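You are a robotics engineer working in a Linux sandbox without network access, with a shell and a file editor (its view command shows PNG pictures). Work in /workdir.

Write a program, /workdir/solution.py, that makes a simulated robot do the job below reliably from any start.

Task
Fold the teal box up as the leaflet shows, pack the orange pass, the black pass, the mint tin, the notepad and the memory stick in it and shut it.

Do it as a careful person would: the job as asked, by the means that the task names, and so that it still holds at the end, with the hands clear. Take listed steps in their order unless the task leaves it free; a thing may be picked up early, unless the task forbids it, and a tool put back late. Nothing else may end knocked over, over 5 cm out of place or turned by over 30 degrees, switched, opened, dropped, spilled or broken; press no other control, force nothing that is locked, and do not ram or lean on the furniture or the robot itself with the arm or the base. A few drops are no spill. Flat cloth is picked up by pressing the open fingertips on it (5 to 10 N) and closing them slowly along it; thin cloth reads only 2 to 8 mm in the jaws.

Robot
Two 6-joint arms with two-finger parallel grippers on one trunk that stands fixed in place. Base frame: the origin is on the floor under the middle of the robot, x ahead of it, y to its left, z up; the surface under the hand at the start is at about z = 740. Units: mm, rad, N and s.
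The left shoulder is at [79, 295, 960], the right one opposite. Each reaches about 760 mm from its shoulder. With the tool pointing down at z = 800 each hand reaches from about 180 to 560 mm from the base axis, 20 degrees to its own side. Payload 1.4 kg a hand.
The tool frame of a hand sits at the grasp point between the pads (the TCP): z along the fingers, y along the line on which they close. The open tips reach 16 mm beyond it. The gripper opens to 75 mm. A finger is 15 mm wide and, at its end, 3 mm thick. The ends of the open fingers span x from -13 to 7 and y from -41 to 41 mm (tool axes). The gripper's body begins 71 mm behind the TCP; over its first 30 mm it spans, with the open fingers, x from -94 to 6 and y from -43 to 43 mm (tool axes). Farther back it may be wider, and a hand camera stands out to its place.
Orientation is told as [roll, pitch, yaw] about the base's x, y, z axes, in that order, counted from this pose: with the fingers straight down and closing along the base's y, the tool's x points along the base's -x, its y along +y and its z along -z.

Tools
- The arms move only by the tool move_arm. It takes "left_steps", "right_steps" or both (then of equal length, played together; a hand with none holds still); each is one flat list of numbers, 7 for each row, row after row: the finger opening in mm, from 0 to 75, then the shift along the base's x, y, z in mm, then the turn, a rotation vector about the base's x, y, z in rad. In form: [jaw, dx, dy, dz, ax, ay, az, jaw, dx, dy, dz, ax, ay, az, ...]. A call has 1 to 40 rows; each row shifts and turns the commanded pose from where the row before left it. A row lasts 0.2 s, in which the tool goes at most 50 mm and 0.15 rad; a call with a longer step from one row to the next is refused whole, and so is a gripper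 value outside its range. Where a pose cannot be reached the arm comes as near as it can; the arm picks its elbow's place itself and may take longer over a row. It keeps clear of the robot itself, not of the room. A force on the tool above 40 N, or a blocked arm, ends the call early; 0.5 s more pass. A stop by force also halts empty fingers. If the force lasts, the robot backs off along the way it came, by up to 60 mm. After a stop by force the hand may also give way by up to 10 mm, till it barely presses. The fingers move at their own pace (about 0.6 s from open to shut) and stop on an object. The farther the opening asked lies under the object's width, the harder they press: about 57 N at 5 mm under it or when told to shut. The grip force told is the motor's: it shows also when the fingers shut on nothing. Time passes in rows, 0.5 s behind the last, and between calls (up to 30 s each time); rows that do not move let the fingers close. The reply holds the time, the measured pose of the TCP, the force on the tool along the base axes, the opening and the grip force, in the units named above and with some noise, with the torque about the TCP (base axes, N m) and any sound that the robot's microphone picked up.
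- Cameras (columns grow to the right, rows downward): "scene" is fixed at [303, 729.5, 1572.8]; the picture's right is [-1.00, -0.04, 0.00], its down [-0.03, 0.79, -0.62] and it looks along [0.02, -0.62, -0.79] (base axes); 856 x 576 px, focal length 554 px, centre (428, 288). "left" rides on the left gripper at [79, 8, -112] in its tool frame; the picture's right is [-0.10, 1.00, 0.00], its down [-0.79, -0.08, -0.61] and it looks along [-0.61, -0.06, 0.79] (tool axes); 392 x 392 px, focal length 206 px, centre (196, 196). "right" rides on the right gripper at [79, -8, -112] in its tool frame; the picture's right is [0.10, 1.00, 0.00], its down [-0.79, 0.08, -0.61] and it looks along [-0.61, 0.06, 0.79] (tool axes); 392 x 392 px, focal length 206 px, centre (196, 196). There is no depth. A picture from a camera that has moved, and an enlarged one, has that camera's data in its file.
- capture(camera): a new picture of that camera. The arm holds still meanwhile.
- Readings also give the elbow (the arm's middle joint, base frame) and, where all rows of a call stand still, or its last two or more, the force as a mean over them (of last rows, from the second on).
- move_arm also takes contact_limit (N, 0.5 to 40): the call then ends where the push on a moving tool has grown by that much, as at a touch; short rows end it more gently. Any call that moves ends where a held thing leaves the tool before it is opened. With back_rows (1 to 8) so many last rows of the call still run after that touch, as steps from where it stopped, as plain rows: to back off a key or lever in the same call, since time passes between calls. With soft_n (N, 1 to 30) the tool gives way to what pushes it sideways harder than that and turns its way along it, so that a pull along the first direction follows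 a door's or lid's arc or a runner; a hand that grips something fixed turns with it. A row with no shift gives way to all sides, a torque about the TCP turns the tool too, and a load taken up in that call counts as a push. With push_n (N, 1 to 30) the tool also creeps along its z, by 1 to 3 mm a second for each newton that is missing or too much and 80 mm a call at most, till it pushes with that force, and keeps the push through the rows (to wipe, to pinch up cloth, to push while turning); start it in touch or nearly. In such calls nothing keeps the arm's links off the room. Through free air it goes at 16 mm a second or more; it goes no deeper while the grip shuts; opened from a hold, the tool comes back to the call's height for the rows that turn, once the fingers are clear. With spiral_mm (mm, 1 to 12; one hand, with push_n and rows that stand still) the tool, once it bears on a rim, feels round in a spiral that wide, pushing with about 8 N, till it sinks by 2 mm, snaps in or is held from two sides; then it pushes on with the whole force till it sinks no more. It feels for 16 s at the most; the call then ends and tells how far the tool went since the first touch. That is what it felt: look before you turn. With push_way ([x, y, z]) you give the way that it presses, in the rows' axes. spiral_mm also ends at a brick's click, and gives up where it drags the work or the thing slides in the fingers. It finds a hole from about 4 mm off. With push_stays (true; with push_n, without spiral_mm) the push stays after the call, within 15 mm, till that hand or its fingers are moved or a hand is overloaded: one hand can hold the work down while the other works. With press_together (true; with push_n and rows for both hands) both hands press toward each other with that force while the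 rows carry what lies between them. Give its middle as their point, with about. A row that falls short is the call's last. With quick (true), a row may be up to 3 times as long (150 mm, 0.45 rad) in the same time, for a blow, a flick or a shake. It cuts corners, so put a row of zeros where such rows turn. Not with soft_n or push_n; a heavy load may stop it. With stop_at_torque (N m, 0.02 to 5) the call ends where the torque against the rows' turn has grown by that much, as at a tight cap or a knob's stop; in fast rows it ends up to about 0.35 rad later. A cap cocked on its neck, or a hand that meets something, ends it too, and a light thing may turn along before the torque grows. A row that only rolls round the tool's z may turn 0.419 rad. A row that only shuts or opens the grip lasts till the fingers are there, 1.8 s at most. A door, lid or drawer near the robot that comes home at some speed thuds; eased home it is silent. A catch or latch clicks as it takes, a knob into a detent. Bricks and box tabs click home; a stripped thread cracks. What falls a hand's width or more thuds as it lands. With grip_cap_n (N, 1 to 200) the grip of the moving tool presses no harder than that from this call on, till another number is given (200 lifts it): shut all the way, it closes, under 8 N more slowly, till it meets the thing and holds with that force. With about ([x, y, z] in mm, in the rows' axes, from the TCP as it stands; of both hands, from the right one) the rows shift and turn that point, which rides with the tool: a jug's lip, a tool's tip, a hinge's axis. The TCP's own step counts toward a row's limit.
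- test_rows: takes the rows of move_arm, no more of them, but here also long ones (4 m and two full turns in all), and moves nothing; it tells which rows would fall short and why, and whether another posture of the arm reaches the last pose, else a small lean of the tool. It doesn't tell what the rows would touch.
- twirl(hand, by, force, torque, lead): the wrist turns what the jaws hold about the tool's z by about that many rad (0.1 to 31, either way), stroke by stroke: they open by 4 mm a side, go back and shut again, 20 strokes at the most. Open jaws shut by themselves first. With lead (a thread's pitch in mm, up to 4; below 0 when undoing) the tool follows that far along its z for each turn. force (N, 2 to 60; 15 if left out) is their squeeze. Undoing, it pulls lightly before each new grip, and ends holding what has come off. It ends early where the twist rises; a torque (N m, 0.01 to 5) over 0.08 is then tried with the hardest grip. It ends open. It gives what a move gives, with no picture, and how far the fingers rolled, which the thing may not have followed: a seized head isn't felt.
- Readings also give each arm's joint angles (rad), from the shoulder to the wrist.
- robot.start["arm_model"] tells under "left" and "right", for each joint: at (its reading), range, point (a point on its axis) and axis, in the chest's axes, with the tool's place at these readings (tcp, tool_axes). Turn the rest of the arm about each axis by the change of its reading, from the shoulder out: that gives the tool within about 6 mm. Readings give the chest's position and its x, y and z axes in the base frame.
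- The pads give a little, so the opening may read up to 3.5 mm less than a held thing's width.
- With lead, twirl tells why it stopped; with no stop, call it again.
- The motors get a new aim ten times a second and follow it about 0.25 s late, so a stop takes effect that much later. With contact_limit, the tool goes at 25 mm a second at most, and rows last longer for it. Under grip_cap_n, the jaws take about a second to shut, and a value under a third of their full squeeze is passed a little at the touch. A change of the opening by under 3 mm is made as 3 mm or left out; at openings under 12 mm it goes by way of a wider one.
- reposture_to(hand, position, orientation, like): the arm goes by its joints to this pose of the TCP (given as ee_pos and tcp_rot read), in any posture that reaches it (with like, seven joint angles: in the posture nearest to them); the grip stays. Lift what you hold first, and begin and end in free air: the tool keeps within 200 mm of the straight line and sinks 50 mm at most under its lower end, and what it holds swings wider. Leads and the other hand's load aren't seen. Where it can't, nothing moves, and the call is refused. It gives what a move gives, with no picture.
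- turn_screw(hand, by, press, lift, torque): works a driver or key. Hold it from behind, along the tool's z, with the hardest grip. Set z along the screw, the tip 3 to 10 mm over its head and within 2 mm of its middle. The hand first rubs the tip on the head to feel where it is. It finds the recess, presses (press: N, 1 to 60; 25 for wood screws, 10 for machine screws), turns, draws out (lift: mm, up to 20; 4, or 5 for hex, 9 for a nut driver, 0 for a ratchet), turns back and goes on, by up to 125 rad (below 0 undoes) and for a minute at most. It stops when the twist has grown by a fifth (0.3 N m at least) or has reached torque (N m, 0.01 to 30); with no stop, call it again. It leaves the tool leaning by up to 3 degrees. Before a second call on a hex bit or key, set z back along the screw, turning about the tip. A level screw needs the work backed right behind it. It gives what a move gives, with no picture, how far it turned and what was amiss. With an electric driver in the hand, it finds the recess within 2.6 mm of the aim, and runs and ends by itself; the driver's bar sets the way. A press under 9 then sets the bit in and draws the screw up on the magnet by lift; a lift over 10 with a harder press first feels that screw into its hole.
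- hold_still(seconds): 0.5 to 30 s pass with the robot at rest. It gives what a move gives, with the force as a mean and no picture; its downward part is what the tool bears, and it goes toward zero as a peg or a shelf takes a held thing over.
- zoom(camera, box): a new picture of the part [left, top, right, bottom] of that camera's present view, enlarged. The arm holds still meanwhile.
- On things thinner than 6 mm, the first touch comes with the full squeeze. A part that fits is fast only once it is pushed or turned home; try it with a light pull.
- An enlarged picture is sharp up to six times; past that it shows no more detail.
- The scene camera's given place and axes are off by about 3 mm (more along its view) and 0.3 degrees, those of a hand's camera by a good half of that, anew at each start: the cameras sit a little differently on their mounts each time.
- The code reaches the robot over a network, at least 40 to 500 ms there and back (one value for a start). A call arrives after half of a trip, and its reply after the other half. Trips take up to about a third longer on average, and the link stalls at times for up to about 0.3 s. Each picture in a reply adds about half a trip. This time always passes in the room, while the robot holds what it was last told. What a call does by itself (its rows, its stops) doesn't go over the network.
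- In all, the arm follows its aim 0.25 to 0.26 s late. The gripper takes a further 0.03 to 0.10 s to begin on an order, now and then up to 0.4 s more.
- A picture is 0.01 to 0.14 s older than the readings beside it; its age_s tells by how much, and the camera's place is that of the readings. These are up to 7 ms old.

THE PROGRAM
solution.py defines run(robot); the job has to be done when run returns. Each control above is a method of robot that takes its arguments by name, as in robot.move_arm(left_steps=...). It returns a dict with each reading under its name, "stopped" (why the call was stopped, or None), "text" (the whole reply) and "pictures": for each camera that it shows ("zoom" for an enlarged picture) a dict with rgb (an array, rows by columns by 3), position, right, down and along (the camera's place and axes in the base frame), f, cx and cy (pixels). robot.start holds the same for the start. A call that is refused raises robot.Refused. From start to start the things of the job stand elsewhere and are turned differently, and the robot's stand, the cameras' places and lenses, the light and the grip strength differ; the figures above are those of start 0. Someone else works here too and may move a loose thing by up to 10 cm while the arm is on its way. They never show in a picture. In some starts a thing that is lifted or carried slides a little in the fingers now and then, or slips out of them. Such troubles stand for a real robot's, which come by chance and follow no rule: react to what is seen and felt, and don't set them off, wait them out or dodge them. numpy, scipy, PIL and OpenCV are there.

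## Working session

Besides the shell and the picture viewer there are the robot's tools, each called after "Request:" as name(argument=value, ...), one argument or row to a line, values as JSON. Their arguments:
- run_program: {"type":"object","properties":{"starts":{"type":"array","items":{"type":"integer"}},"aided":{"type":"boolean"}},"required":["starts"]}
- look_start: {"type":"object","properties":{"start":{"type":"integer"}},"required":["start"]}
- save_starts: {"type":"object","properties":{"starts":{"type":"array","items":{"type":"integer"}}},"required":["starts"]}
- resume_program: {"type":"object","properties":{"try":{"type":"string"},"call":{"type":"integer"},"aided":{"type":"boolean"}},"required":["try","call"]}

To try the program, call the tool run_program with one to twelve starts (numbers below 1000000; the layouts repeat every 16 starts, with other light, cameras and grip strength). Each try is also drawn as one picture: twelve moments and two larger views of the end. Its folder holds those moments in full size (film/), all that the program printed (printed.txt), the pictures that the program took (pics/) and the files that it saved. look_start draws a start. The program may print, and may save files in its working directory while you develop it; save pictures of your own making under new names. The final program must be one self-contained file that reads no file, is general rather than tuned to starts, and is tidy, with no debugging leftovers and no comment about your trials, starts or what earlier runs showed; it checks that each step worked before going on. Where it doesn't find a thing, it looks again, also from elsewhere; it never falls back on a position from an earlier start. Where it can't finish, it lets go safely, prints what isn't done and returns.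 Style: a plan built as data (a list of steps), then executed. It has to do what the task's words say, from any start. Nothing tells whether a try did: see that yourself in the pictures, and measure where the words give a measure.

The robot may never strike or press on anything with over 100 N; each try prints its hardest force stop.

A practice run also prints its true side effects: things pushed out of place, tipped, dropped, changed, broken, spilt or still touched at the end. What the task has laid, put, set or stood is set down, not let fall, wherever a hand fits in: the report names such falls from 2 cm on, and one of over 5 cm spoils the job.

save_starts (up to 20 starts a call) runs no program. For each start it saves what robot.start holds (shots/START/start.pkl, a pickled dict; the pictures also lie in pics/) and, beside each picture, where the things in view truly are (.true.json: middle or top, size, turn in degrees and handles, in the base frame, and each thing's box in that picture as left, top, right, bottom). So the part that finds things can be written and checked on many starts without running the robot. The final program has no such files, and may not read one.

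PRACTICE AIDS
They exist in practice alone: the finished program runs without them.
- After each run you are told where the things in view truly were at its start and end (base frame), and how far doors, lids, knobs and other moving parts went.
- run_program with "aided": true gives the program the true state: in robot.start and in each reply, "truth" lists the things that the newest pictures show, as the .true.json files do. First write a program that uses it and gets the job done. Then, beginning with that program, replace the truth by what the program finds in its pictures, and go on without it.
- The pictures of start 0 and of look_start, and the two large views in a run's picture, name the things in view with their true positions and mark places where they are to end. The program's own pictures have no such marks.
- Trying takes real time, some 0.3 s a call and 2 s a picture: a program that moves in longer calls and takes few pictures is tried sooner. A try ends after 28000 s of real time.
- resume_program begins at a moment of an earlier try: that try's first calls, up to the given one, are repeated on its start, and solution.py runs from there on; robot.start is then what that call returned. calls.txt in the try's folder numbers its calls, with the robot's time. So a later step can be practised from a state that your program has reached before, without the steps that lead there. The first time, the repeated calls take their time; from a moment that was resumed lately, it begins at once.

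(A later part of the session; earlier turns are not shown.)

```bash
cd /workdir/dev; cat work.py
```

```text
# ---------------------------------------------------------------- getting the box and the hands ready

class Job:
    """The robot at its table."""

    def __init__(self, robot):
        self.body, self.room = Body(robot), Room(Box(HOME))
        self.hands = Hands(self.body, self.room)
        self.eyes = Eyes(self.hands)
        self.content = 0.0
        self.done, self.ahead, self.chosen, self.failed = [], [], [], []

    def settle(self, step):
        """The best strokes for a step. Where the arms lack room for it or for those ahead, the box is slid first."""
        for slides_left in range(4, -1, -1):
            box, tasks = Box(HOME, self.room.box.angles), []
            for coming in {id(coming): coming for coming in [step] + self.ahead}.values():
                tasks.append(coming.ways(box, self.room))
                box = box.folded(coming.result)
            for ways in filter(None, tasks[0]):
                ways.dislikes += [0.4 * self.failed.count(stroke.how) for stroke in ways.strokes]
            here = [self.hands.best(*task, self.room.box.frame @ inv(HOME)) for task in tasks]
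            score = min(map(score_of, here)) if self.room.safe(self.room.box.frame) > 0 else -1
            flat = self.room.box.angles["back wall"] < 6
            frame = self.better_place(tasks, score) if score < self.content and slides_left and flat else None
            say(" settle", np.round([h[0] for h in here], 2).tolist(), *[f"{s.hand[0]}{s.how}" for s in here[0][1]], "" if frame is None else xyyaw(frame))
            if frame is None:
                break
            self.slide(frame)
            self.content = 0.08 * slides_left
        if not here[0][1]:
            raise Trouble("the arms have no room")
        self.content, self.ahead, self.chosen = min(here[0][0] - 0.15, 0.3), [], [stroke.how for stroke in here[0][1]]
        return here[0][1]

    def path_to(self, frame):
        """The box's states on its way to a frame."""
        box, middle = self.room.box, pose((0, 110, 0))
        return [box] + [Box(step @ inv(middle), box.angles) for step in between(box.frame @ middle, frame @ middle, 40, 0.2, 2)]

    def better_place(self, tasks, score):
        """The frame at which the box best suits some tasks, if getting it there is worth it."""
        room, hands, options = self.room, self.hands, []
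        square = np.pi * np.round(yaw_of(room.box.frame) / np.pi)
        things = {name: footprint(name, frame) for name, frame in room.things.items() if frame[2, 3] == TABLE}
        for x, y, yaw in grid(range(335, 520, 20), range(-180, 181, 30), np.radians((-20, -10, 0, 10, 20))):
            frame = flat_pose(x, y, square + yaw)
            if room.safe(frame) > 20 and distance(room.box.frame, frame, 0) < 220 and distance(room.box.frame, frame) > 10:
                near = [name for name, points in things.items() if room.box.distances(put(room.box.frame @ inv(frame), points)).min() < 16]
                cost = 0.06 + distance(room.box.frame, frame, 250) / 1000 + 0.2 * len(near)
                options += [(1 - cost, cost, frame)] * ("leaflet" not in near)
        for ways in filter(None, sum(tasks, ())):
            options = [(min(hope, hands.hope(ways, frame @ inv(HOME)) - cost), cost, frame) for hope, cost, frame in options]
            options = [option for option in options if option[0] > max(score, -0.4)]
        best = (score, None)
        for k, (hope, cost, frame) in enumerate(sorted(options, key=score_of, reverse=True)):
            if hope < best[0] + 0.05 or k >= (16 if best[0] > 0.2 else 150):
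                break
            cleared = room.in_the_way(self.path_to(frame)[1:])
            for task in tasks:
                if hope > best[0] + 0.05:
                    hope = min(hope, hands.best(*task, frame @ inv(HOME), cleared)[0] - cost)
            if hope > best[0] + 0.05 and all(self.free_spots(name, self.path_to(frame)) for name in cleared):
                best = (hope, frame)
        return best[1]

    def slide(self, frame):
        """Slides the box to a frame, with one hand pressed on its floor and the other on its lid."""
        hands = self.hands
        for name in self.room.in_the_way(self.path_to(frame)[1:]):
            self.eyes.inspect(name)
            self.bring(name, self.path_to(frame))
        boxes = self.path_to(frame)
        score, pair = hands.best(presses("lid", grid((-60, 0, 60), (200, 275)), boxes, 9, 4),
                                 presses("floor", grid((-55, 0, 55), (-45, 10)), boxes, 9, 4), np.eye(4))
        say(" slide", round(score, 2), *[f"{s.hand[0]}{s.how}" for s in pair])
        if not pair or self.room.in_the_way(boxes[1:], 3):
            raise Trouble("the hands can't slide the box")
        hands.arrive({s.hand: s.come[0].pose for s in pair}, dict.fromkeys(HANDS, 0))
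        hands.together({s.hand: s.press[0].landing() for s in pair})
        for k in [*range(1, len(boxes)), -1, -1, -1]:
            ends = {s.hand: (hands.arm[s.hand].goal, s.press[k].pose) for s in pair}
            rows = max(distance(*poses, 0) for poses in ends.values()) // 8 + 1
            if k > 0 or max(np.hypot(*hands.lag(hand)[:2]) for hand in HANDS) > 4:
                for hand, arm in hands.arm.items():
                    arm.trim[:2] += np.clip(0.8 * hands.lag(hand)[:2], -10, 10)
                hands.together({s.hand: [s.press[k]._replace(pose=p, pace=12) for p in between(*ends[s.hand], 99, 9, rows)] for s in pair})
        for arm in hands.arm.values():
            arm.trim = np.zeros(6)
        hands.together({s.hand: [s.press[-1]._replace(push=s.press[0].push)] * 2 + s.press[-1].lifting() + [s.press[-1].hover(85)] for s in pair})
        self.room.box = boxes[-1]
        self.eyes.see()

    def approach(self, step):
        """Takes the hands over the start of a step's strokes, and gives the strokes as aimed by a look from there."""
        strokes = self.settle(step)
        for _ in range(3):
            planned, goals = self.room.box, PARK | {s.hand: s.come[0].pose for s in strokes}
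            far = lambda: max(distance(self.hands.arm[s.hand].goal, goals[s.hand]) for s in strokes) > 60
            unseen = far()
            self.hands.arrive(goals, {s.hand: s.jaw for s in strokes})
            if unseen:
                self.eyes.see()
            if np.abs(self.room.box.corners() - planned.corners()).max() > 14:
                strokes = self.settle(step)
            elif not far():
                break
        self.hands.arrive(PARK | {s.hand: s.come[0].pose for s in strokes}, {s.hand: s.jaw for s in strokes})
        return [s.placed(s.hand, self.eyes.move_for(s.hand)) for s in strokes]

    def take_hold(self, step):
        """Has one hand hold the box and takes the other to its work."""
        work, hold = self.approach(step)
        point = hold.press[0]
        if hold.jaw:
            shut = point._replace(jaw=1)
            self.hands.follow(hold.hand, hold.come + [point.clear(FREE, 10)] * 2 + [shut.clear(FREE)] * 6 + [shut], grip_cap_n=20)
        else:
            self.hands.follow(hold.hand, hold.come + point.landing())
        self.hands.follow(work.hand, work.come)
        return work, hold

    def let_go(self, work, hold):
        self.hands.relax(work.hand, work.leave)
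        point = hold.press[0]
        self.hands.relax(hold.hand, ([point.clear(FREE)._replace(jaw=hold.jaw)] * 4 if hold.jaw else point.lifting()) + hold.come)

    def suited(self, name, frames, boxes, least):
        """The best of some frames for a thing, in easy reach and clear of the box in some states, each with a dislike."""
        room, spots = self.room, []
        for frame in frames:
            points = footprint(name, frame)
            others = min(off_block(points, thing, SIZES[other]).min() for other, thing in room.things.items() if other != name)
            from_box = min(box.distances(points).min() for box in boxes)
            if min(others, from_box) > least and frame[0, 3] >= max(room.edge + 40, 260) and room.span[0] <= frame[1, 3] <= room.span[1]:
                spots.append((frame, (max(130 - from_box, 0) + max(50 - others, 0) + max(stretch(frame) - 490, 0)) / 150 + abs(frame[0, 3] - 400) / 700))
        return sorted(spots, key=lambda spot: spot[1])[:5]

    def free_spots(self, name, boxes):
        """Frames on the table to which a thing may be carried, each with a dislike."""
        now = self.room.things[name]
        arm = self.hands.arm[nearer(now[:3, 3])]
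        places = grid(range(270, 565, 25), arm.side * np.arange(max(np.multiply(self.room.span, arm.side)), 150, -35))
        spots = []
        for turn in (0, -0.6, 0.6, np.pi / 2):
            frames = [flat_pose(*place, yaw_of(now) + turn + np.radians(bearing(arm, place) - bearing(arm, now[:, 3]))) for place in places]
            spots += [(frame, dislike + abs(turn) / 5) for frame, dislike in self.suited(name, [f for f in frames if stretch(f) < 520], boxes, 20)]
        return spots

    def bring(self, name, boxes=None):
        """Puts a thing where it is easy to take, clear of the box; one that no hand can grip is drawn along the table."""
        hands, room, frame = self.hands, self.room, self.room.things[name]
        boxes = boxes or [room.box.folded({"back wall": 0, "lid": 0})]
        if not self.carry(name, self.free_spots(name, boxes)) and frame[2, 3] == TABLE:
            goals = self.suited(name, [pose(80 * rot(turn * UP)[:, 0]) @ frame for turn in np.radians(range(0, 360, 30))], boxes, 8)[:3]
            heading = bearing(hands.arm[nearer(frame[:3, 3])], frame[:, 3])
            for work in hands.best(drags(room.box, name, frame, heading, goals), None, np.eye(4))[1] if goals else ():
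                say(" drag", name, work.how)
                hands.arrive(PARK | {work.hand: work.come[0].pose}, {work.hand: 0})
                top, end = work.press
                hands.follow(work.hand, top.landing() + [end] + end.lifting() + [end.hover()])
                room.things[name] = pose(gap(top.pose, end.pose)[:3] * (1, 1, 0)) @ frame

    def carry(self, name, goals):
        """Carries a thing to one of some frames. Tells whether a hand had room for that."""
        hands, room, eyes = self.hands, self.room, self.eyes
        packed = {other: frame for other, frame in room.things.items() if frame[2, 3] > TABLE and other != name}
        ways = carries(room.box, name, room.things[name], goals, packed.items()) if goals else None
        strokes = hands.best(ways, None, np.eye(4), packed)[1] if ways else []
        if not strokes:
            return False
        (work,) = strokes
        hand, arm, (width, goal) = work.hand, hands.arm[work.hand], work.how
        say(" carry", name, hand, width, "lean", np.degrees(np.arccos(-work.take[0].pose[2, 2])).round(), xyyaw(goal).round())
        take, up = self.pick(name, work)
        lay, over, other = work.lay[0], work.over[0], hands.arm[OTHER[hand]]
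        load = put(inv(take.pose), footprint(name, room.things[name]))
        path = hands.route(hand, up.pose, over.pose, width, balls(other, other.goal, 75)[0], load, [name])[1]
        if self.body.move({hand: [up._replace(pace=8)] + [Point(step, pace=25) for step in path] + [over]}):
            self.body.anchor(hand)
            lay, over, goal = take, up, room.things[name]
        elif goal[2, 3] > TABLE:
            planned = room.box.frame
            eyes.see(visits=0)
            goal, lay = room.box.frame @ inv(planned) @ goal, lay.placed(eyes.move_for(hand, planned))
        hands.follow(hand, [over, lay.clear(24 * UP, 10)])
        arm.trim[:2] += np.clip(hands.lag(hand)[:2], -4, 4)
        hands.follow(hand, [lay.clear(9 * UP, 6), lay._replace(pace=3), lay])
        if arm.width < width - 9:
            raise Trouble(f"the {name} slipped out")
        room.things[name] = goal
        room.laid.add(name)
        lay = lay.clear(-UP * min(hands.lag(hand)[2] + 1, 0))
        hands.follow(hand, [lay] + [lay._replace(jaw=arm.width + 8)] * 4)
        hands.follow(hand, [lay.clear(20 * UP, 6), over, over.hover(95)._replace(jaw=75)])
        view = eyes.take(hand)
        for other in packed:
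            eyes.spot(other, view)
        if not eyes.spot(name, view):
            eyes.inspect(name)
        return True

    def pick(self, name, work):
        """Grips a thing after a last look at it. Gives the point of the grip, and one above it."""
        hands, room, (width, _) = self.hands, self.room, work.how
        planned = room.things[name]
        hands.arrive(PARK | {work.hand: work.come[0].pose}, {work.hand: 75})
        self.eyes.spot(name, self.eyes.take(work.hand), 0.8)
        seen = min((room.things[name] @ pose(r=rot(half * UP)) for half in (0, np.pi)), key=lambda frame: distance(frame, planned))
        if distance(seen, planned, 50) > 15:
            raise Trouble(f"the {name} has moved")
        take, up = (point.placed(seen @ inv(planned)) for point in work.take + work.come)
        wide = min(width + (10 if seen[2, 3] > TABLE else 24), 75)
        room.laid.discard(name)
        hands.follow(work.hand, [point._replace(jaw=wide) for point in (up, up, take.clear(22 * UP), take.clear(FREE, 4), take.clear(FREE))])
        hands.follow(work.hand, [take.clear(FREE)._replace(jaw=0)] * 7, grip_cap_n=10)
        say("  grip", hands.arm[work.hand].width, hands.lag(work.hand).round())
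        if abs(hands.arm[work.hand].width - width) > 7:
            raise Trouble(f"the {name} isn't gripped as meant")
        return take, up if seen[2, 3] > TABLE else take.hover(36)


# ---------------------------------------------------------------- the steps

@dataclass
class Step:
    """Something to do to a part of the box, or to a thing. Ahead counts the later steps that the box's place should suit too."""
    name: str
    peak: float = 0
    enough: float = 0
    ahead: int = 0
    tries = 4

    @property
    def names(self):
        return FRONT[1:] if self.name == "wall top" else (self.name,)

    @property
    def result(self):
        return dict.fromkeys(self.names, (rest_after(self.peak) + 4) / len(self.names))

    @property
    def ranges(self):
        return {self.names: (0, rest_after(self.peak) + 16)}

    def lack(self, room):
        """By how much the step falls short of being done."""
        return self.enough - sum(room.box.angles[name] for name in self.names)

    def check(self, job, expected):
        job.room.box = job.room.box.folded(expected)
        angles = job.room.box.angles
        job.eyes.see({names: limits for names, limits in self.ranges.items() if angles.get(names, 0) < limits[1] + 30})


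class Fold(Step):
    """One hand lifts a short panel by its edge, stroke by stroke, and then bends it over."""
    tries, squeezes = 20, (12, 15, 9, 18)

    def ways(self, box, room):
        strokes, flat = [], box.folded(dict.fromkeys(self.names, 0))
        straight = [y for x, y in PANELS[self.names[-1]][3] if x == LENGTH[self.names[-1]]]
< truncated lines 265-413 >
...2, 35, 70), (55, 105, 30, 35, 25), (60, 112, 32, 35, 0), (72, 110, 30, 30, 0)]
        steps = (stiff if least < 64 else limp) + [(87, 100, 22, 22, 1), (89, 118, 28, 15, 1), (90, 135, 33, 8, 2), (90, 148, 40, -2, 1), (90, 153, 46, -11, 0)]
        for yaw in (-90, 90):
            side, roll = np.sign(leaning(crease, yaw, 0, 0)[:, 0] @ crease[:3, 1]), []
            for angle, bend, spot, lean, slack in steps if least < 150 else [(90, least, 40, 0, 25), steps[-1]]:
                bend = max(bend, least if least > 150 else min(least, 184 - angle))
                state = box.folded({self.name: angle, "wall top": bend / 2, "inner wall": bend / 2})
                r, normal = leaning(crease, yaw, -lean, 0), state.poses["inner wall"][:3, 2]
                tip = put(state.poses["inner wall"], (spot, side * 45, -CARD / 2))
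                across = r[:, 1] * np.sign(r[:, 1] @ outward)
                wall = state.poses[self.name]
                to_rim = put(wall, (LENGTH[self.name], 0, -CARD / 2)) - tip
                width = min(max(to_rim @ across, to_rim @ wall[:3, 2] / min(across @ wall[:3, 2], -0.3)) + slack, 75)
                heel = vec(-np.clip(20 * r[2, 0], -6, 6), -np.sign(r[:, 1] @ outward) * (width / 2 + 3 * np.clip((110 - bend) / 40, 0, 1)), 16)
                push = 5 * (bend > 80) * (normal if slack > 10 else normal * UP) - 7 * (least > 90 and 70 < angle < 90) * outward
                roll.append(Point(at(tip, r, heel), push, 5, state, normal, width))
            # the fingertips' place and height, their swing outward and along the wall, the pace, the jaws
            astride = [Point(at(put(crease, (out, side * 45, height)), leaning(crease, yaw, swing, side * tilt)), FREE, pace, done, FREE, jaw, PALM)
                       for out, height, swing, tilt, pace, jaw in ((0, 12, 11, 0, 3, 6.5), (-3.4, 10, 0, 0, 1, 6.5), (-3.4, 14, 0, 0, 6, 13),
                       (-3.4, 18, 0, 10, 6, 13), (-3.4, 23, 0, 21, 6, 13), (-3.4, 18, 0, 21, 6, None), (-3.4, 24, 0, 21, 6, 24))]
            first = roll[0].clear(-14 * roll[0].way * (1, 1, 0))
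            strokes.append(Stroke(75, (*FRONT, "left front ear", "right front ear", "palm"), 0, (yaw,), come=[first.hover(125), first], roll=roll,
                                  pinch=astride[:2], tilt=astride[2:5], seat=astride[5:6], leave=astride[6:] * 3 + [astride[6].hover(95)]))
        return Ways(strokes), floor_holds(box, done)

    def do(self, job):
        work, hold = job.take_hold(self)
        hands, hand, arm = job.hands, work.hand, job.hands.arm[work.hand]
        hands.follow(hand, work.roll, grip_cap_n=20)
        say("  roll", arm.width, *map(tangle, FRONT), hands.lag(hand).round())
        for again in (False, True, True):
            if 14 <= arm.width < 30 or not again:
                hands.follow(hand, [work.pinch[0]._replace(jaw=arm.width + 12)] * 4 * again + work.pinch[:1] * 4, grip_cap_n=36)
                say("  swung", arm.width, *map(tangle, FRONT), hands.lag(hand).round())
                hands.follow(hand, work.pinch[1:] * 3)
                say("  pinch", arm.width, *map(tangle, FRONT), hands.lag(hand).round())
        if arm.width < 14 and hands.lag(hand)[2] > -27:
            hands.follow(hand, [work.pinch[1]._replace(jaw=13)] * 3)
            hands.follow(hand, work.tilt)
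            self.seat(hands, arm, work.seat[0])
        else:
            work.leave = [work.roll[-1].clear(FREE)._replace(jaw=75)] * 4 + work.come[:1]
        job.let_go(work, hold)
        self.check(job, {self.name: 55, "wall top": 50, "inner wall": 50})

    def seat(self, hands, arm, point):
        """Presses the wall's top till the tabs click, while a light grip keeps them over their slots."""
        def press(jaw, cap):
            raised = point.clear(5 * UP, 6)
            hands.follow(arm.hand, [raised] + [raised._replace(jaw=13)] * 3 + [raised._replace(jaw=jaw)] * 5, grip_cap_n=cap)
            hands.follow(arm.hand, [point._replace(push=-force * UP) for force in (0, 24, 24, 28, 28, 31, 31, 0)])
            say("  seat", jaw, arm.width, arm.squeeze, *map(tangle, FRONT), hands.body.heard)

        for jaw, cap in [(6.5, 12), (8.8, 36), (0, 12)] * 4:
            if hands.body.heard.count("click") < 2:
                press(jaw, cap)
        press(10, 36)

    def check(self, job, expected):
        if "click" in job.body.heard:
            job.room.box = job.room.box.folded(LATCHED)
            job.eyes.see()
        else:
            super().check(job, expected)
            if job.room.box.angles[self.name] > 80:
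                job.room.box = job.room.box.folded({"wall top": 60, "inner wall": 95})


class RaiseBack(Step):
    """One hand takes the lid by a wing and draws it up, and the back wall with it, so that its crease gives."""
    result = {"back wall": 14, "lid": -3}
    ranges = {"back wall": (0, 45)}

    def ways(self, box, room):
        crease, strokes = box.creases[self.name], []
        for wing, last in grid(("left lid wing", "right lid wing"), (0, 12, 24)):
            def point(back, pull, jaw):
                state = box.folded({self.name: back})
                r = leaning(crease, 180, np.interp(back, (0, 80), (-15, last)), 0)
                spot = put(state.poses[wing], (30, 8 if "left" in wing else -8, 0))
                return Point(at(spot, r, (0, 0, 6)), state.poses["lid"][:3, :3] @ (pull, 0, pull), 8, state, FREE, jaw)
            first, end = point(box.angles[self.name], 0, 28), point(22, 0, 28)
            lift = [point(back, pull, 1) for back, pull in ((15, 2), (30, 2), (45, 2), (self.peak, 2), (40, 0), (22, 0))]
            strokes.append(Stroke(28, [wing], (24 - last) / 150, (wing, last), come=[first.clear(-60 * first.pose[:3, 2]), first],
                                  lift=lift, leave=[end] * 4 + [end.clear(-70 * end.pose[:3, 2])]))
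        return Ways(strokes), floor_holds(box, lift[3].box, 20, grid((-60, 0, 60), (-35, 0)))

    def do(self, job):
        work, hold = job.take_hold(self)
        job.hands.follow(work.hand, [work.come[-1]._replace(jaw=1)] * 5, grip_cap_n=20)
        job.hands.follow(work.hand, work.lift)
        job.let_go(work, hold)
        self.check(job, self.result)


@dataclass
class Fetch:
    """A thing that lies at the end of the arms' reach is put nearer."""
    name: str
    ahead, tries, result = 0, 4, {}

    def lack(self, room):
        return float(stretch(room.things[self.name]) > 535)

    def do(self, job):
        job.eyes.inspect(self.name)
        job.bring(self.name)
        job.eyes.inspect(self.name)

    def check(self, job, expected):
        job.eyes.see()
        job.eyes.inspect(self.name)


@dataclass
class Pack(Fetch):
    """A hand lays a thing on the box's floor, at a place and a yaw of the box's axes, clear of the lid's wings and flap."""
    place: tuple
    yaw: float
    tries = 8

    def goals(self, frame):
        return [(frame @ pose((*self.place, CARD), rot(np.radians(self.yaw + half) * UP)), 0) for half in (0, 180)]

    def ways(self, box, room):
        goals = self.goals(box.frame)
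        return carries(box, self.name, goals[0][0], goals[:1], hands=[nearer(room.things[self.name][:3, 3])]), None

    def lack(self, room):
        u, v, _ = put(inv(room.box.frame), footprint(self.name, room.things[self.name])).T
        return max(np.abs(u).max() - 94, -76 - v.min(), v.max() - 88, self.name not in room.laid)

    def do(self, job):
        def spare(frame):
            points = footprint(self.name, self.goals(frame)[0][0])
            return min([6] + [off_block(points, room.things[other], size).min() for other in room.laid - {self.name} for size in blocks(other)])

        room = job.room
        job.eyes.inspect(self.name)
        frames = [room.box.frame @ pose((aside, 0, 0)) for aside in range(-6, 7, 2)]
        if not job.carry(self.name, self.goals(max(frames, key=lambda frame: spare(frame) - distance(frame, room.box.frame) / 3))):
            job.bring(self.name)


class Shut(Step):
    """One hand pushes the back wall up and the lid over; the other holds the front wall, then tucks the flap in behind it."""
    result = dict.fromkeys(("back wall", "lid", "lid flap", "left lid wing", "right lid wing", "left back ear", "right back ear"), 91)
    ranges = {("back wall", "lid"): (0, 184), "back wall": (0, 92), "lid": (-10, 94)}
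    names = ("back wall", "lid")

    def ways(self, box, room):
        crease, front, strokes, holds = box.creases["back wall"], box.creases["front wall"], [], []
        # the back wall's angle, the lid's, and how far from the lid's end the fingertips are
        now = box.angles["back wall"], box.angles["lid"]
        stiff = [(30, 0, 26), (50, 7, 32), (70, 10, 38), (88, 12, 42), (90, 28, 46), (90, 43, 52)]
        stiff = [(*now, np.interp(sum(now), (10, 100), (22, 42)))] + [step for step in stiff if step[0] + step[1] > sum(now) + 10]
        limp = [(*now, 145), (max(now[0], 70), now[1], 145), (92, 58, 145), (91, 58, 110)]
        steps = (stiff if now[1] < 30 else limp) + [(90, 57, 60)]
        for how in grid((-90, 90), (32, 40), (-18, 0, 18), (-40, 0, 40)):
            yaw, lean, tilt, along = how
            r = leaning(crease, yaw, -lean, tilt)
            swing = [lid_point(box, r, along, *step) for step in steps]
            shut = [lid_point(box, r, along, 90, lid, 60)._replace(pace=3) for lid in (64, 67, 72, 76, 81, 86, 91)]
            first, far = (swing[0].clear(back * crease[:3, 0]) for back in (20, 50 if now[1] < 30 else 130))
            strokes.append(Stroke(0, list(self.result)[:5], abs(tilt) / 100 + (lean - 32) / 100 + abs(along) / 500, how,
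                                  come=[far.hover(115), far, first], swing=swing, shut=shut))
        for how in grid((-90, 90), (-18, 0, 18), (-45, 0, 45)):
            yaw, tilt, along = how
            r = leaning(front, yaw, -47, tilt)
            press = Point(tiptoe(put(front, (-3.6, along, 55.5)), r), -15 * UP, 8, box)
            tuck = [Point(at(put(front, (out, along, height)), r), -force * front[:3, 0], pace, box) for out, height, force, pace in
                    ((16, 70, 0, 10), (24, 104, 0, 10), (5, 102, 0, 6), (-16.5, 87, 3.5, 6), (-15, 73, 3, 3), (-13.5, 63, 3, 3),
                     (-12, 61, 2, 2.5), (8, 66.5, 0, 4), (58, 98, 0, 15))]
            holds.append(Stroke(0, (*FRONT, "left front ear", "right front ear"), abs(tilt) / 100 + abs(along) / 500, how,
                                come=[press.hover(100)], tuck=tuck, press=[press]))
        return Ways(strokes), Ways(holds)

    def do(self, job):
        work, hold = job.take_hold(self)
        hands = job.hands
        hands.follow(work.hand, work.swing)
        say("  swing", lstate(), hands.lag(work.hand).round())
        tucked = hands.lag(work.hand)[2] > -18 and self.tuck(job, work, hold)
        hands.follow(hold.hand, hold.tuck[7:])
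        if tucked:
            hands.follow(work.hand, work.shut[5:] + [work.shut[-1]._replace(push=-10 * UP)] * 2)
            job.body.wait(12)
            say("  91", lstate(), hands.lag(work.hand).round())
            hands.follow(work.hand, work.shut[-1].lifting() + [work.shut[-1].hover(215)])
        else:
            hands.follow(work.hand, [work.swing[-1].clear(15 * UP, 6), work.swing[-1].hover(260)])
        job.body.wait(6)
        self.check(job, self.result if tucked else {"back wall": 45, "lid": 40})

    def tuck(self, job, work, hold):
        """Brings the lid down while a finger pushes the flap in, the farther the longer it stands on the wall. Tells if it went in."""
        hands = job.hands
        job.room.box = job.room.box.folded({"back wall": 90, "lid": 57})
        job.eyes.see({"lid": (48, 66)}, visits=0)
        plate, late = job.room.box.poses["lid"], np.radians(np.clip(56.5 - job.room.box.angles["lid"], -3, 3))
        work.shut = [point.placed(pose(113 * late * plate[:3, 2])) for point in work.shut]
        hands.follow(hold.hand, [hold.press[0].clear(3 * UP)] + hold.tuck[:2])
        for lid, flap in zip(work.shut, hold.tuck[2:7]):
            hands.together({work.hand: [lid], hold.hand: [flap]})
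            say("  tuck", lstate(), hands.lag(work.hand).round(), hands.lag(hold.hand).round())
        for more in (4, 8, 12, 16):
            if hands.lag(work.hand)[2] < -6:
                hands.follow(hold.hand, [flap.placed(pose(more * unit(flap.push)))] * 2)
                say("  more", lstate(), hands.lag(work.hand).round(), hands.lag(hold.hand).round())
        return hands.lag(work.hand)[2] > -8


PACKING = [
    Pack("orange pass", place=(-55, -21), yaw=0),
    Pack("black pass", place=(55, -21), yaw=0),
    Pack("mint tin", place=(-37, 56), yaw=0),
    Pack("notepad", place=(39, 56), yaw=0),
    Pack("memory stick", place=(0, -10), yaw=90),
]
EARS = [
    Push("left front ear", peak=142, enough=74, ahead=1),
    Push("left back ear", peak=158, enough=87),
    Push("right front ear", peak=142, enough=74, ahead=1),
    Push("right back ear", peak=158, enough=87),
]
WINGS = [
    Fold("right lid wing", peak=157, enough=87),
    Fold("left lid wing", peak=161, enough=87),
]
# A step that comes a second time is looked at afresh, and done again only if it has come undone.
PLAN = [
    *[Fetch(step.name) for step in PACKING],
    Fold("right side", peak=112, enough=50, ahead=1),
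    Push("right side", peak=155, enough=86),
    Fold("left side", peak=112, enough=50, ahead=1),
    Push("left side", peak=155, enough=86),
    *EARS,
    Fold("wall top", peak=112, enough=48, ahead=6),
    *EARS,
    RaiseFront("front wall", peak=80, enough=25),
    RollIn("front wall", enough=265),
    *WINGS,
    Fold("lid flap", peak=133, enough=68),
    *WINGS,
    RaiseBack("back wall", peak=58, enough=8, ahead=11),
    *PACKING,
    *PACKING,
    Shut("lid", enough=174),
]


def run(robot):
    job, plan = Job(robot), copy.deepcopy(PLAN)
    try:
        job.eyes.survey()
        execute(job, plan)
    except (Trouble, robot.Refused) as trouble:
        print(f"Not done: {', '.join(f'{type(step).__name__} {step.name}' for step in plan)}; {trouble}.")
        job.hands.retreat()


def execute(job, plan):
    """Takes the steps off the plan as they get done."""
    while plan:
        step = plan[0]
        if stage(job, plan): return  # DEV
        job.content, job.failed = 0.55, []
        job.ahead = [coming for coming in plan[1:1 + step.ahead] if coming not in job.done]
        if step in job.done:
            step.check(job, {})
        for _ in range(step.tries):
            if step.lack(job.room) <= 0:
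                break
            try:
                step.do(job)
            except Trouble as trouble:
                say("TROUBLE", trouble)
                job.failed += job.chosen
                job.hands.retreat()
                step.check(job, {})
        if step.lack(job.room) > 6:
            raise Trouble(f"the {step.name} doesn't stay as it should")
        job.done.append(plan.pop(0))
    job.hands.arrive(PARK)
```

```bash
cd /workdir/dev; sed -n 260,418p work.py
```

```text
    tries, squeezes = 20, (12, 15, 9, 18)

    def ways(self, box, room):
        strokes, flat = [], box.folded(dict.fromkeys(self.names, 0))
        straight = [y for x, y in PANELS[self.names[-1]][3] if x == LENGTH[self.names[-1]]]
        for how in grid((-90, 90), (-20, -12, 0, 12, 20), (-26, -13, 0, 13, 26) if self.name == "wall top" else (-40, -20, 0, 20, 40)):
            fingers = Straddle(flat, self.name, *how)
            jaw = fingers.length + 14
            land = fingers.land(6, jaw)[-1]
            bend = fingers.rocking(14, jaw)[2:5:2] + [fingers.pry(14, jaw - 4)[-1], fingers.over(12, 120)]
            bend += [fingers.over(44, 125), fingers.over(44, self.peak)] * (self.peak > 120)
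            if min(straight) + 10 < fingers.along < max(straight) - 10:
                strokes.append(Stroke(jaw, [PANELS[self.name][0], *self.names], abs(fingers.lean) / 40 + abs(fingers.along) / 1000, how,
                                      come=[land.hover(80)], bend=[land] + bend))
        return Ways(strokes), None

    def do(self, job):
        (work,) = job.approach(self)
        fingers = Straddle(Box(work.move @ HOME, job.room.box.angles), self.name, *work.how)
        rest = (self.lift if fingers.angle < 52 else self.bend)(job.hands, job.hands.arm[work.hand], fingers)
        job.hands.follow(work.hand, [Point(job.hands.arm[work.hand].goal).hover(70)] + work.come)
        self.check(job, dict.fromkeys(self.names, max(rest, fingers.angle) / len(self.names)))

    def lift(self, hands, arm, fingers):
        back, flat = 14, fingers.angle < 8
        width, steep = back + fingers.span, back + 0.74 * fingers.length
        *down, met = fingers.meet(back, width)
        hands.follow(arm.hand, down)
        shift = (NUDGE - hands.trace(arm.hand, met, 2)) * met.way
        arm.trim, fingers.box = np.zeros(6), Box(pose(shift) @ fingers.box.frame, fingers.box.angles)
        self.squeezes = self.squeezes[1:] + self.squeezes[:1]
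        for less in (0, 3.2, 6.4):
            stand = fingers.point(back, -3.5 if flat else -1, width - less, press=24 if flat else 21, thrust=3)
            hands.follow(arm.hand, [stand] + [stand._replace(jaw=stand.jaw - 3.2)] * 2, grip_cap_n=self.squeezes[-1] if flat else 15)
            say("  stand", np.linalg.norm(shift).round(1), round(width), arm.width, arm.squeeze, hands.lag(arm.hand).round(), hands.body.reply[arm.hand + "_contact_force"])
            if arm.squeeze > 4 or not flat:
                break
        widths = [round(width), arm.width]  # DEV
        for _ in range(0 if flat else 4):
            if steep < arm.width < width + 1:
                width = arm.width - 2
                hands.follow(arm.hand, fingers.rocking(back, arm.width))
                widths.append(arm.width)  # DEV
        upright = arm.width <= steep
        if upright:
            hands.follow(arm.hand, [fingers.point(back, -1, width, thrust=2, squeeze=5) for width in np.arange(arm.width, back + 3, -4)])
            widths.append(arm.width)  # DEV
        hands.follow(arm.hand, fingers.pry(back, arm.width, 24 if flat else 19))
        say("  lift", *widths, arm.width, "G", hands.body.reply[arm.hand + "_grip_force"])
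        hands.follow(arm.hand, fingers.release(back, 27, arm.width, min(back + fingers.span + 13, 75)))
        return rest_after(112 if upright else fingers.angle + 35)

    def bend(self, hands, arm, fingers):
        back = min(46, 66 - fingers.span)
        closing = [fingers.point(back, 0, width, squeeze=1) for width in np.arange(70, back + 2, -5)]
        over = [fingers.over(back, angle) for angle in np.arange(self.peak, 89, -6)]
        hands.follow(arm.hand, fingers.land(back, 75) + closing + over[::-1] + over[:1] * 2, grip_cap_n=18)
        hands.body.wait(9)
        say("  bend", arm.width, tangle(self.name), "G", hands.body.reply[arm.hand + "_grip_force"])
        hands.follow(arm.hand, over[1::2] + fingers.release(back, 0, back + 2, 75))
        self.peak = min(self.peak + 3, 172)
        return rest_after(self.peak)


class Push(Step):
    """One hand pushes an ear or a raised side far over and keeps it there a while; the other holds the box."""

    @property
    def ears(self):
        return [name for name, panel in PANELS.items() if panel[0] == self.name]

    @property
    def result(self):
        return super().result | (dict.fromkeys(self.ears, -30) or {PANELS[self.name][0]: 86})

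    @property
    def ranges(self):
        bent_back = self.ears or [self.name.replace("front", "back")]
        return dict.fromkeys(bent_back, (-55, 15)) | {self.name: (-45 * ("ear" in self.name), 110)}

    def ways(self, box, room):
        name, strokes = self.name, []
        if "ear" in name:
            box = box.folded({PANELS[name][0]: 85})
            holds = wall_holds(box, PANELS[name][0])
            options = [(tool(yaw, *lean), (40, np.sign(box.poses[name][2, 1]) * 4), lean[0] / 150, (yaw, *lean))
                       for yaw, lean in grid(range(0, 360, 45), [(0, 0)] + grid((18, 28), range(0, 360, 45)))]
        else:
            holds = floor_holds(box, box.folded({name: self.peak}))
            options = [(leaning(box.creases[name], yaw, -lean, tilt), (40, along), (abs(tilt) + abs(lean - 10)) / 150 + abs(abs(yaw) - 90) / 300, (yaw, lean, tilt, along))
                       for yaw, lean, tilt, along in grid((-120, -90, -60, 60, 90, 120), (-10, 0, 10, 20), (-18, 0, 18), (-45, 0, 45))]
        for r, spot, dislike, how in options:
            push = pushing(box, name, self.peak, r, spot)
            after = sprung(box, push[-1].box)
            back = [point.clear(FREE, 10) for point in pushing(after.folded({name: after.angles[name] - 10}), name, self.peak, r, spot, 3)[2::-1]]
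            first, last = (point.clear(-14 * unit(point.way * (1, 1, 0))) for point in (push[0], back[-1]))
            strokes.append(Stroke(0, [name], dislike, how, come=[first.hover(85), first], push=push, leave=back + [last, last.hover(85)]))
        return Ways(strokes), holds

    def do(self, job):
        work, hold = job.take_hold(self)
        job.hands.follow(work.hand, work.push[:-2])
        job.hands.trace(work.hand, work.push[-2])
        short = job.hands.trace(work.hand, work.push[-1], 1)
        job.body.wait(11)
        say("  push", self.peak, tangle(self.name), "short", round(short, 1), "trim", job.hands.arm[work.hand].trim[:3].round())
        job.let_go(work, hold)
        self.check(job, self.result)
        if self.lack(job.room) < 15:
            self.peak = min(self.peak + 4 + self.lack(job.room), 168)


class RaiseFront(Step):
    """One hand takes the inner wall and draws the front wall up by it."""
    ranges = {"front wall": (0, 90), FRONT[1:]: (10, 120)}

    def ways(self, box, room):
        crease, strokes = box.creases[self.name], []
        front, slope = box.angles[self.name], sum(box.angles[name] for name in FRONT)
        for how in grid((-90, 90), (-18, 0, 18), (-25, 0, 25), (105, 115, 125)):
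            yaw, tilt, along, last = how

            def point(front, slope, pull, jaw):
                state = box.folded({self.name: front} | dict.fromkeys(FRONT[1:], (slope - front) / 2))
                grip = at(put(state.poses["inner wall"], (34, along, 0)), leaning(crease, yaw, slope - 90, tilt))
                return Point(grip, state.poses[self.name][:3, :3] @ (pull / 2, 0, pull), 6, state, state.poses[self.name][:3, 2], jaw)
            first, end = point(front, slope, 0, 26), point(self.result[self.name], 90, 0, 26)
            lift = [point(angle, np.interp(angle, (0, self.peak), (90, last)), 4, 1) for angle in np.linspace(front, self.peak, 6)[1:]]
            above = first.clear(-45 * first.pose[:3, 2])
            strokes.append(Stroke(26, FRONT, abs(tilt) / 100 + (125 - last) / 150, how, come=[above.hover(), above], reach=[first],
                                  lift=lift, leave=[end._replace(jaw=1)] + [end] * 4 + [end.hover(115)]))
        return Ways(strokes), floor_holds(box, lift[-1].box, 20)

    def do(self, job):
        work, hold = job.take_hold(self)
        job.hands.follow(work.hand, work.reach + [work.reach[0]._replace(jaw=1)] * 5 + work.lift[:-1], grip_cap_n=20)
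        short = job.hands.trace(work.hand, work.lift[-1], 2)
        say("  front", *map(tangle, FRONT), "short", round(short, 1), job.hands.arm[work.hand].width)
        job.let_go(work, hold)
        self.check(job, self.result)


class RollIn(Step):
    """One finger rolls the inner wall over the ears while the other backs the front wall; the palm presses the tabs home."""
    result, names = LATCHED, FRONT
    ranges = {"front wall": (20, 95), FRONT[1:]: (30, 170)}

    def ways(self, box, room):
        crease, strokes = box.creases[self.name], []
        outward, done = crease[:3, 0], box.folded(self.result)
        front, least = box.angles[self.name], box.angles["wall top"] + box.angles["inner wall"]
        # the front wall's angle, the bend of its top, the spot on the inner wall, the tool's lean, the other finger's gap
        stiff = [(front, least, 22, 25, 70), ((front + 80) / 2, (least + 80) / 2, 22, 25, 70), (80, 80, 22, 25, 70), (80, 100, 22, 25, 35)]
        limp = [(front, least, 22, 35, 70), (55, 105, 30, 35, 25), (60, 112, 32, 35, 0), (72, 110, 30, 30, 0)]
        steps = (stiff if least < 64 else limp) + [(87, 100, 22, 22, 1), (89, 118, 28, 15, 1), (90, 135, 33, 8, 2), (90, 148, 40, -2, 1), (90, 153, 46, -11, 0)]
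        for yaw in (-90, 90):
            side, roll = np.sign(leaning(crease, yaw, 0, 0)[:, 0] @ crease[:3, 1]), []
            for angle, bend, spot, lean, slack in steps if least < 150 else [(90, least, 40, 0, 25), steps[-1]]:
                bend = max(bend, least if least > 150 else min(least, 184 - angle))
```

```bash
cd /workdir/dev; cat moves.py room.py
```

```text
# ---------------------------------------------------------------- choosing and making moves

PARK = {"left": pose((260, 470, 990), tool(0)), "right": pose((260, -470, 990), tool(0))}
OTHER = dict(zip(HANDS, HANDS[::-1]))
# back, aside and up
DETOURS = [(0, 0, 0), (0, 0, 50), (40, 0, 100), (0, 90, 40), (40, 90, 110), (60, 0, 170), (50, 180, 90), (80, 120, 190)]


class Trouble(Exception):
    """A step can't go on as planned."""


class Stroke:
    """One way for a hand to do something, as named lists of points. How tells it from the others of its kind."""

    def __init__(self, jaw, touched, dislike, how, **parts):
        self.jaw, self.touched, self.dislike, self.how, self.parts = jaw, touched, dislike, how, parts
        self.points = sum(parts.values(), [])

    def placed(self, hand, move):
        """The stroke as one hand makes it, moved from where it was planned."""
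        stroke = copy.copy(self)
        vars(stroke).update({part: [point.placed(move) for point in points] for part, points in self.parts.items()}, hand=hand, move=move)
        return stroke


class Ways:
    """The strokes of one kind for which the box leaves room."""

    def __init__(self, strokes, hands=HANDS):
        points = [point for stroke in strokes for point in stroke.points]
        poses, pushes = np.array([point.pose for point in points]), np.array([point.push for point in points])
        jaws = np.array([point.jaw or stroke.jaw for stroke in strokes for point in stroke.points])
        room, kinds = np.zeros(len(points)), {}
        for k, kind in enumerate((point.box, tuple(stroke.touched)) for stroke in strokes for point in stroke.points):
            kinds.setdefault(kind, []).append(k)
        for kind, numbers in kinds.items():
            for some in np.array_split(numbers, len(numbers) // 100 + 1):
                room[some] = box_room(hand_balls(poses[some], jaws[some]), *kind)
        room = room.reshape(len(strokes), -1).min(1)
        dislikes = np.array([stroke.dislike for stroke in strokes]) - 0.6 * np.minimum(room, 1)
        self.hands, self.touched = hands, list(strokes[0].touched)
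        self.strokes = list(itertools.compress(strokes, room > 0))
        self.poses, self.pushes, self.jaws = (a.reshape(len(strokes), -1, *a.shape[1:])[room > 0] for a in (poses, pushes, jaws))
        self.dislikes = (dislikes - dislikes.min())[room > 0]


class Hands:
    """Picks among ways to do a thing the one with the most room, and takes the hands there."""

    def __init__(self, body, room):
        self.body, self.room, self.arm = body, room, body.arm

    def borne(self, poses, pushes):
        """The room between fingers that press down and the table's edge."""
        return np.where(pushes[..., 2] < -7, poses[..., 0, :3] @ TIP + poses[..., 0, 3] - self.room.edge, np.inf) / 15

    def hope(self, ways, move):
        """About what the best score may be at the most."""
        some = slice(None, None, len(ways.strokes) // 150 + 1)
        poses = move @ ways.poses[some, 1::max(ways.poses.shape[1] // 5, 1)]
        room = np.min([off_stand(hand_balls(poses, 0)).min((1, 2)) / 25, self.borne(move @ ways.poses[some], ways.pushes[some]).min(1)], 0, initial=1)
        reach = np.max([posture(self.arm[hand], poses)[1].min(1) / 0.3 for hand in ways.hands], 0)
        return (np.minimum(room, reach) - ways.dislikes[some]).max(initial=-1)

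    def rate(self, hand, ways, move, ignored):
        """The strokes that leave a hand room, the best first: their numbers, that room, their true and their ordered balls."""
        arm, poses = self.arm[hand], move @ ways.poses
        k = np.flatnonzero(posture(arm, poses)[1].min(1) > 0)
        poses, pushes = poses[k], ways.pushes[k] @ move[:3, :3].T
        centres, inside = balls(arm, poses, ways.jaws[k])
        told, told_inside = ordered(arm, poses, pushes, ways.jaws[k])
        room = np.min([self.room.score(centres, inside, ways.touched + ignored), told_inside / 0.1,
                       off_stand(told).min(-1) / 12, self.borne(poses, pushes)], (0, 2), initial=1)
        order = [i for i in np.argsort(ways.dislikes[k] - room, kind="stable") if room[i] > 0]
        return k[order], room[order], centres[order], told[order]

    def best(self, works, holds, move, ignored=()):
        """The score of the best stroke, or pair of strokes for the two hands, and the strokes."""
        best = (-1.0, [])
        for hand in works.hands:
            rated = list(zip(*self.rate(hand, works, move, list(ignored))))[:24]
            if holds and rated:
                numbers, rooms, others, others_told = self.rate(OTHER[hand], holds, move, list(ignored))
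            for k, room, centres, told in rated:
                if room - works.dislikes[k] <= best[0]:
                    break
                if not holds:
                    best = (room - works.dislikes[k], [(works.strokes[k], hand)])
                    continue
                if not len(numbers):
                    break
                dislikes = works.dislikes[k] + holds.dislikes[numbers]
                hopes = np.min([rooms, apart(told[1::2], others_told[:, -1], OUTERMOST).min(0) / 20 - 1], 0, initial=room) - dislikes
                for j in np.argsort(-hopes, kind="stable")[:12]:
                    if hopes[j] <= best[0]:
                        break
                    between_them = min(apart(centres, others[j, -1]).min() / 40, apart(told, others_told[j, -1]).min() / 20 - 1,
                                       apart(told[0], others_told[j, 0]).min() / 15 - 1)
                    score = min(hopes[j], between_them - dislikes[j])
                    if between_them > 0 and score > best[0]:
                        best = (score, [(works.strokes[k], hand), (holds.strokes[numbers[j]], OTHER[hand])])
        return best[0], [stroke.placed(hand, move) for stroke, hand in best[1]]

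    def route(self, hand, start, goal, jaw, other, load=None, ignored=()):
        """The score of the best way from one pose to another, past the other hand's balls, and the way. A load is points of the tool."""
        arm, room = self.arm[hand], self.room
        ends = posture(arm, np.array([start, goal]))[0]
        count = int(max(np.abs(ends[1] - ends[0]).max() / 0.12, np.linalg.norm(gap(start, goal)[:3]) / 30)) + 1
        t = np.linspace(0, 1, count + 1)
        line = pose(arm.errors[6:9]) @ arm.chain.forward(ends[0] + t[:, None] * (ends[1] - ends[0]))[0]
        line[0], line[-1] = start, goal
        best = (-np.inf, None)
        for k, (back, aside, up) in enumerate(DETOURS):
            path = line.copy()
            path[:, :3, 3] += np.minimum(1.3 * np.sin(np.pi * t), 1)[:, None] * vec(-back, aside * arm.side, up)
            centres, inside = balls(arm, path, jaw)
            away = np.clip(np.minimum(*(np.linalg.norm(centres[:, 0] - end[0], axis=1) for end in centres[[0, -1]])) / 12, 1, 6)
            over_box = np.minimum(box_room(centres, room.box) / away, 1)
            if load is not None:
                over_box = np.minimum(over_box, [(room.box.distances(put(step, load)).min() - 9) / 20 for step in path])
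            scores = np.min([room.score(centres, inside, ignored), over_box, apart(centres, other)[:, 0] / 25 - 0.8], 0)
            best = max(best, (0.7 * scores.min() + 0.3 * over_box.min() * (scores.min() > 0) - 0.03 * k, list(path[1:])), key=score_of)
            if all(along.min() > min(along[0], along[-1]) - 0.1 for along in (scores, over_box)):
                break
        return best

    def arrive(self, goals, jaws=None):
        """Takes the hands to these poses, one after the other, by way of their resting places where that is safer."""
        jaws = {hand: arm.jaw for hand, arm in self.arm.items()} | (jaws or {})
        direct = [(hand, goal) for hand, goal in goals.items()
                  if distance(self.arm[hand].goal, goal) > 2 or jaws[hand] != self.arm[hand].jaw]
        plans = [direct, direct[::-1]] + [[(hand, PARK[hand])] + order for order in (direct, direct[::-1]) for hand, _ in direct]
        best = (-np.inf, None)
        for plan in plans:
            where, legs = {hand: arm.goal for hand, arm in self.arm.items()}, []
            for hand, goal in plan:
                other = OTHER[hand]
                blocking = balls(self.arm[other], where[other], max(jaws[other], self.arm[other].jaw))[0]
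                legs.append((*self.route(hand, where[hand], goal, max(jaws[hand], self.arm[hand].jaw), blocking), hand))
                where[hand] = goal
            best = max(best, (min((leg[0] for leg in legs), default=1) - 0.05 * len(legs), legs), key=score_of)
            if best[0] > 0.5:
                break
        if best[0] < 0.2: say("route", round(best[0], 2))  # DEV
        for _, path, hand in best[1]:
            self.relax(hand, [Point(step, pace=48, jaw=jaws[hand]) for step in path], grip_cap_n=200)

    def together(self, paths, **options):
        stopped = self.body.move(paths, **options)
        if stopped:
            raise Trouble(f"an arm was stopped ({stopped})")

    def follow(self, hand, points, **options):
        self.together({hand: points}, **options)

    def relax(self, hand, points, **options):
        self.arm[hand].trim = np.zeros(6)
        self.follow(hand, points, **options)

    def lag(self, hand):
        arm = self.arm[hand]
        return put(arm.goal, TIP) - put(arm.now(), TIP)

    def trace(self, hand, point, within=np.inf):
        """Goes to a point, and makes up for what the fingertips fell short along its way."""
        for _ in range(5):
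            self.follow(hand, [point])
            short = self.lag(hand) @ point.way
            if np.isfinite(within) and short < within:
                break
            self.arm[hand].trim[:3] += point.way * np.clip(0.8 * short, -5, 8)
            if short < within:
                break
        return short

    def retreat(self):
        """Takes the pushes off, lets go and lifts both hands clear."""
        for hand, arm in sorted(self.arm.items(), key=lambda item: -item[1].push[2]):
            arm.trim = np.zeros(6)
            still = Point(arm.goal, jaw=min(arm.width + 12, 75) if arm.width > 1 else arm.jaw)
            self.body.move({hand: [still] * 4})
            self.body.move({hand: [still.hover(110)]})
        for hand in HANDS:
            self.body.anchor(hand)

# ---------------------------------------------------------------- keeping clear

SIZES = {"orange pass": (64, 94, 15), "black pass": (64, 94, 15), "mint tin": (61, 47, 19), "notepad": (51, 38, 18),
         "memory stick": (70, 30, 18), "leaflet": (6, 440, 320)}
FINGER_BALLS = np.array([(x, z, r) for z, r, xs in ((13, 2.5, (-3, 3)), (3, 3, (-11, -4, 3)), (-10, 5, (-23, -10, 2)),
                         (-25, 8, (-36, -18, 0)), (-42, 11, (-55, -30, -4)), (-55, 14, (-88, -62, -35, -7))) for x in xs])
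HAND_BALLS = np.array([(x, y, -74, 17) for x in (-81, -43, -5) for y in (-52, -18, 18, 52)]
                      + [(-44.5, 0, z, 32) for z in (-105, -140, -175)] + [(-85, 0, -100, 14)]
                      + [(x, 0, -125, 9) for x in (0, 25, 50)] + [(84, 0, -122, 24)])
FINGERS = 2 * len(FINGER_BALLS)
BALLS = np.array([(x, side * r, z) for side in (1, -1) for x, z, r in FINGER_BALLS] + list(HAND_BALLS[:, :3]))
OPENING = np.outer(np.sign(BALLS[:, 1]) * (np.arange(len(BALLS)) < FINGERS), (0, 0.5, 0))
RADII = np.r_[FINGER_BALLS[:, 2], FINGER_BALLS[:, 2], HAND_BALLS[:, 3], 46, 42, [36] * 5, 48]
AMPLE = np.where(RADII < 10, 6.0, 14.0)
OUTERMOST = FINGERS + np.array([0, 3, 8, 11, 12, 14, 19, 20, 21])
# The closed fingers' edges: x and half thickness at each z of the tool.
_Z = np.arange(16, -56, -2.0)
FINGER_EDGES = np.array([(x, side * np.interp(-z, (-16, 0, 15, 40, 55), (3, 6, 12, 22, 30)), z) for z in _Z for side in (-1, 1)
                         for x in (6.5, -np.interp(-z, (-16, 0, 20, 40, 55), (6, 18, 38, 60, 100)))])


def posture(arm, poses):
    """For true poses: the joint angles, how far they lie inside their ranges, and the elbow, wrist joint and wrist."""
    r = poses[..., :3, :3]
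    wrist = poses[..., :3, 3] - r @ vec(44.1, 0, 166.3)
    d = wrist - vec(60, 300 * arm.side, 960) - arm.errors[6:9]
    bearing = np.arctan2(d[..., 1], d[..., 0])
    out = np.stack([np.cos(bearing), np.sin(bearing), 0 * bearing], -1)
    across = (np.cross((0, 0, 1), out)[..., None, :] @ r)[..., 0, :]
    pitch = np.arctan2((out * r[..., 2]).sum(-1), r[..., 2, 2]) % (2 * np.pi)
    x, z = np.hypot(d[..., 0], d[..., 1]) - 20 - 74 * np.sin(pitch), d[..., 2] - 74 * np.cos(pitch)
    fold = (x ** 2 + z ** 2 - 264 ** 2 - 252.2 ** 2) / (2 * 264 * 252.2)
    bend = np.arccos(np.clip(fold, -1, 1))
    upper = np.arctan2(x, z) - np.arctan2(252.2 * np.sin(bend), 264 + 252.2 * np.cos(bend))
    q = np.stack([-arm.side * bearing, upper, bend + 0.24, pitch - upper - bend - 0.24,
                  np.pi / 2 + arm.side * np.arcsin(across[..., 2]), -arm.side * np.arctan2(across[..., 0], across[..., 1])], -1)
    low, high = arm.chain.range.T
    inside = np.minimum(q - arm.errors[:6] - low, high - q + arm.errors[:6]).min(-1)
    inside = np.minimum(inside, np.where(fold < 1, bend - 0.45, 0.55 - fold))
    along = lambda angle: out * np.sin(angle)[..., None] + vec(0, 0, 1) * np.cos(angle)[..., None]
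    joint = wrist - 74 * along(pitch)
    return q, inside, (joint - 252.2 * along(upper + bend), joint, wrist, along(pitch + np.pi / 2))


def hand_balls(poses, jaws):
    """The middles of balls that fill the hand."""
    local = BALLS + np.asarray(jaws, float)[..., None, None] * OPENING
    return poses[..., None, :3, 3] + local @ np.swapaxes(poses[..., :3, :3], -1, -2)


def balls(arm, poses, jaws):
    """The same for the hand and the forearm, and how far the joints lie inside their ranges."""
    _, inside, (elbow, joint, wrist, normal) = posture(arm, poses)
    links = [wrist - 45 * normal] + [joint + (elbow - joint) * k / 6 for k in range(7)]
    return np.concatenate([hand_balls(poses, jaws), np.stack(links, -2)], -2), inside


def ordered(arm, poses, pushes, jaws):
    """The balls where the controller takes the hand to be: it sees the command, which lies beyond a pushing hand."""
    q = posture(arm, poses)[0] - arm.errors[:6]
    return balls(arm, arm.chain.forward(q + arm.effort(q, pushes) / Arm.STIFFNESS)[0], jaws)


def apart(a, b, some=slice(None)):
    """For each pose of one hand's balls and each of the other's, the least gap between them."""
    radii = RADII[some]
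    gaps = cdist(a[..., some, :].reshape(-1, 3), b[..., some, :].reshape(-1, 3))
    gaps = gaps.reshape(len(gaps) // len(radii), len(radii), -1, len(radii))
    return ((gaps - radii[:, None, None]).min(1) - radii).min(-1)


def off_stand(centres):
    """The gaps between a hand's balls and the robot's stand."""
    x, z = np.maximum(centres[..., 0] - 140, 0), np.maximum(centres[..., 2] - 880, 0)
    return np.sqrt(x * x + z * z) - 18 - RADII[:centres.shape[-2]]


def off_block(points, frame, size):
    """The distances of points from a block that stands on a frame."""
    beyond = np.maximum(np.abs(put(inv(frame), points) - (0, 0, size[2] / 2)) - np.divide(size, 2), 0)
    return np.sqrt(dot(beyond, beyond))


def blocks(name):
    """The sizes of blocks that make up a thing."""
    return [(58, 94, 11.5), (68, 21, 17)] if "pass" in name else [SIZES[name]]


def footprint(name, frame):
    """Points all over a thing's underside."""
    return put(frame, np.array(grid(*[np.linspace(-0.5, 0.5, int(size / 25) + 2) for size in SIZES[name][:2]], [0])) * SIZES[name])


def box_room(centres, box, touched=()):
    """The room that the box leaves a hand: 1 is ample, below 0 they touch. Touched names what its fingers are meant to meet."""
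    count = centres.shape[-2]
    gaps = box.distances(centres) - RADII[:count, None]
    gaps[..., :len(BALLS) if "palm" in touched else FINGERS, [name in touched for name in NAMES]] = np.inf
    return (gaps.min(-1) / AMPLE[:count]).min(-1)


class Room:
    """The box, the other things, those laid in it, and the least x and the span of y at which there is sure to be table."""

    def __init__(self, box):
        self.box = box
        self.edge, self.span = 0.0, (0.0, 0.0)
        self.things, self.laid = {}, set()

    def safe(self, frame):
        """How far the box's weight bears behind the table's edge."""
        return min(frame[0, 3], put(frame, (0, 100, 0))[0]) - self.edge

    def in_the_way(self, boxes, margin=14):
        """The loose things that the box would come near in any of these states."""
        return [name for name, frame in self.things.items() if name != "leaflet" and frame[2, 3] == TABLE
                and min(box.distances(footprint(name, frame)).min() for box in boxes) < margin]

    def score(self, centres, inside, touched=()):
        """The room that all but the box leaves a hand."""
        x, y, z = np.moveaxis(centres, -1, 0)
        shoulder = np.sqrt((x - 60) ** 2 + (np.abs(y) - 300) ** 2 + np.maximum(np.abs(z - 950) - 50, 0) ** 2) - 55
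        gaps = np.where(RADII < 6 * bool(touched), 99, z - TABLE)
        for name in self.things.keys() - set(touched):
            near = x > 480 if name == "leaflet" else z < TABLE + 65
            gaps[near] = np.minimum(gaps[near], off_block(centres[near], self.things[name], SIZES[name]))
        room = np.minimum(np.minimum(off_stand(centres) / 25, (shoulder - RADII) / 45), (gaps - RADII) / AMPLE)
        return np.minimum(room.min(-1), inside / 0.3)
```

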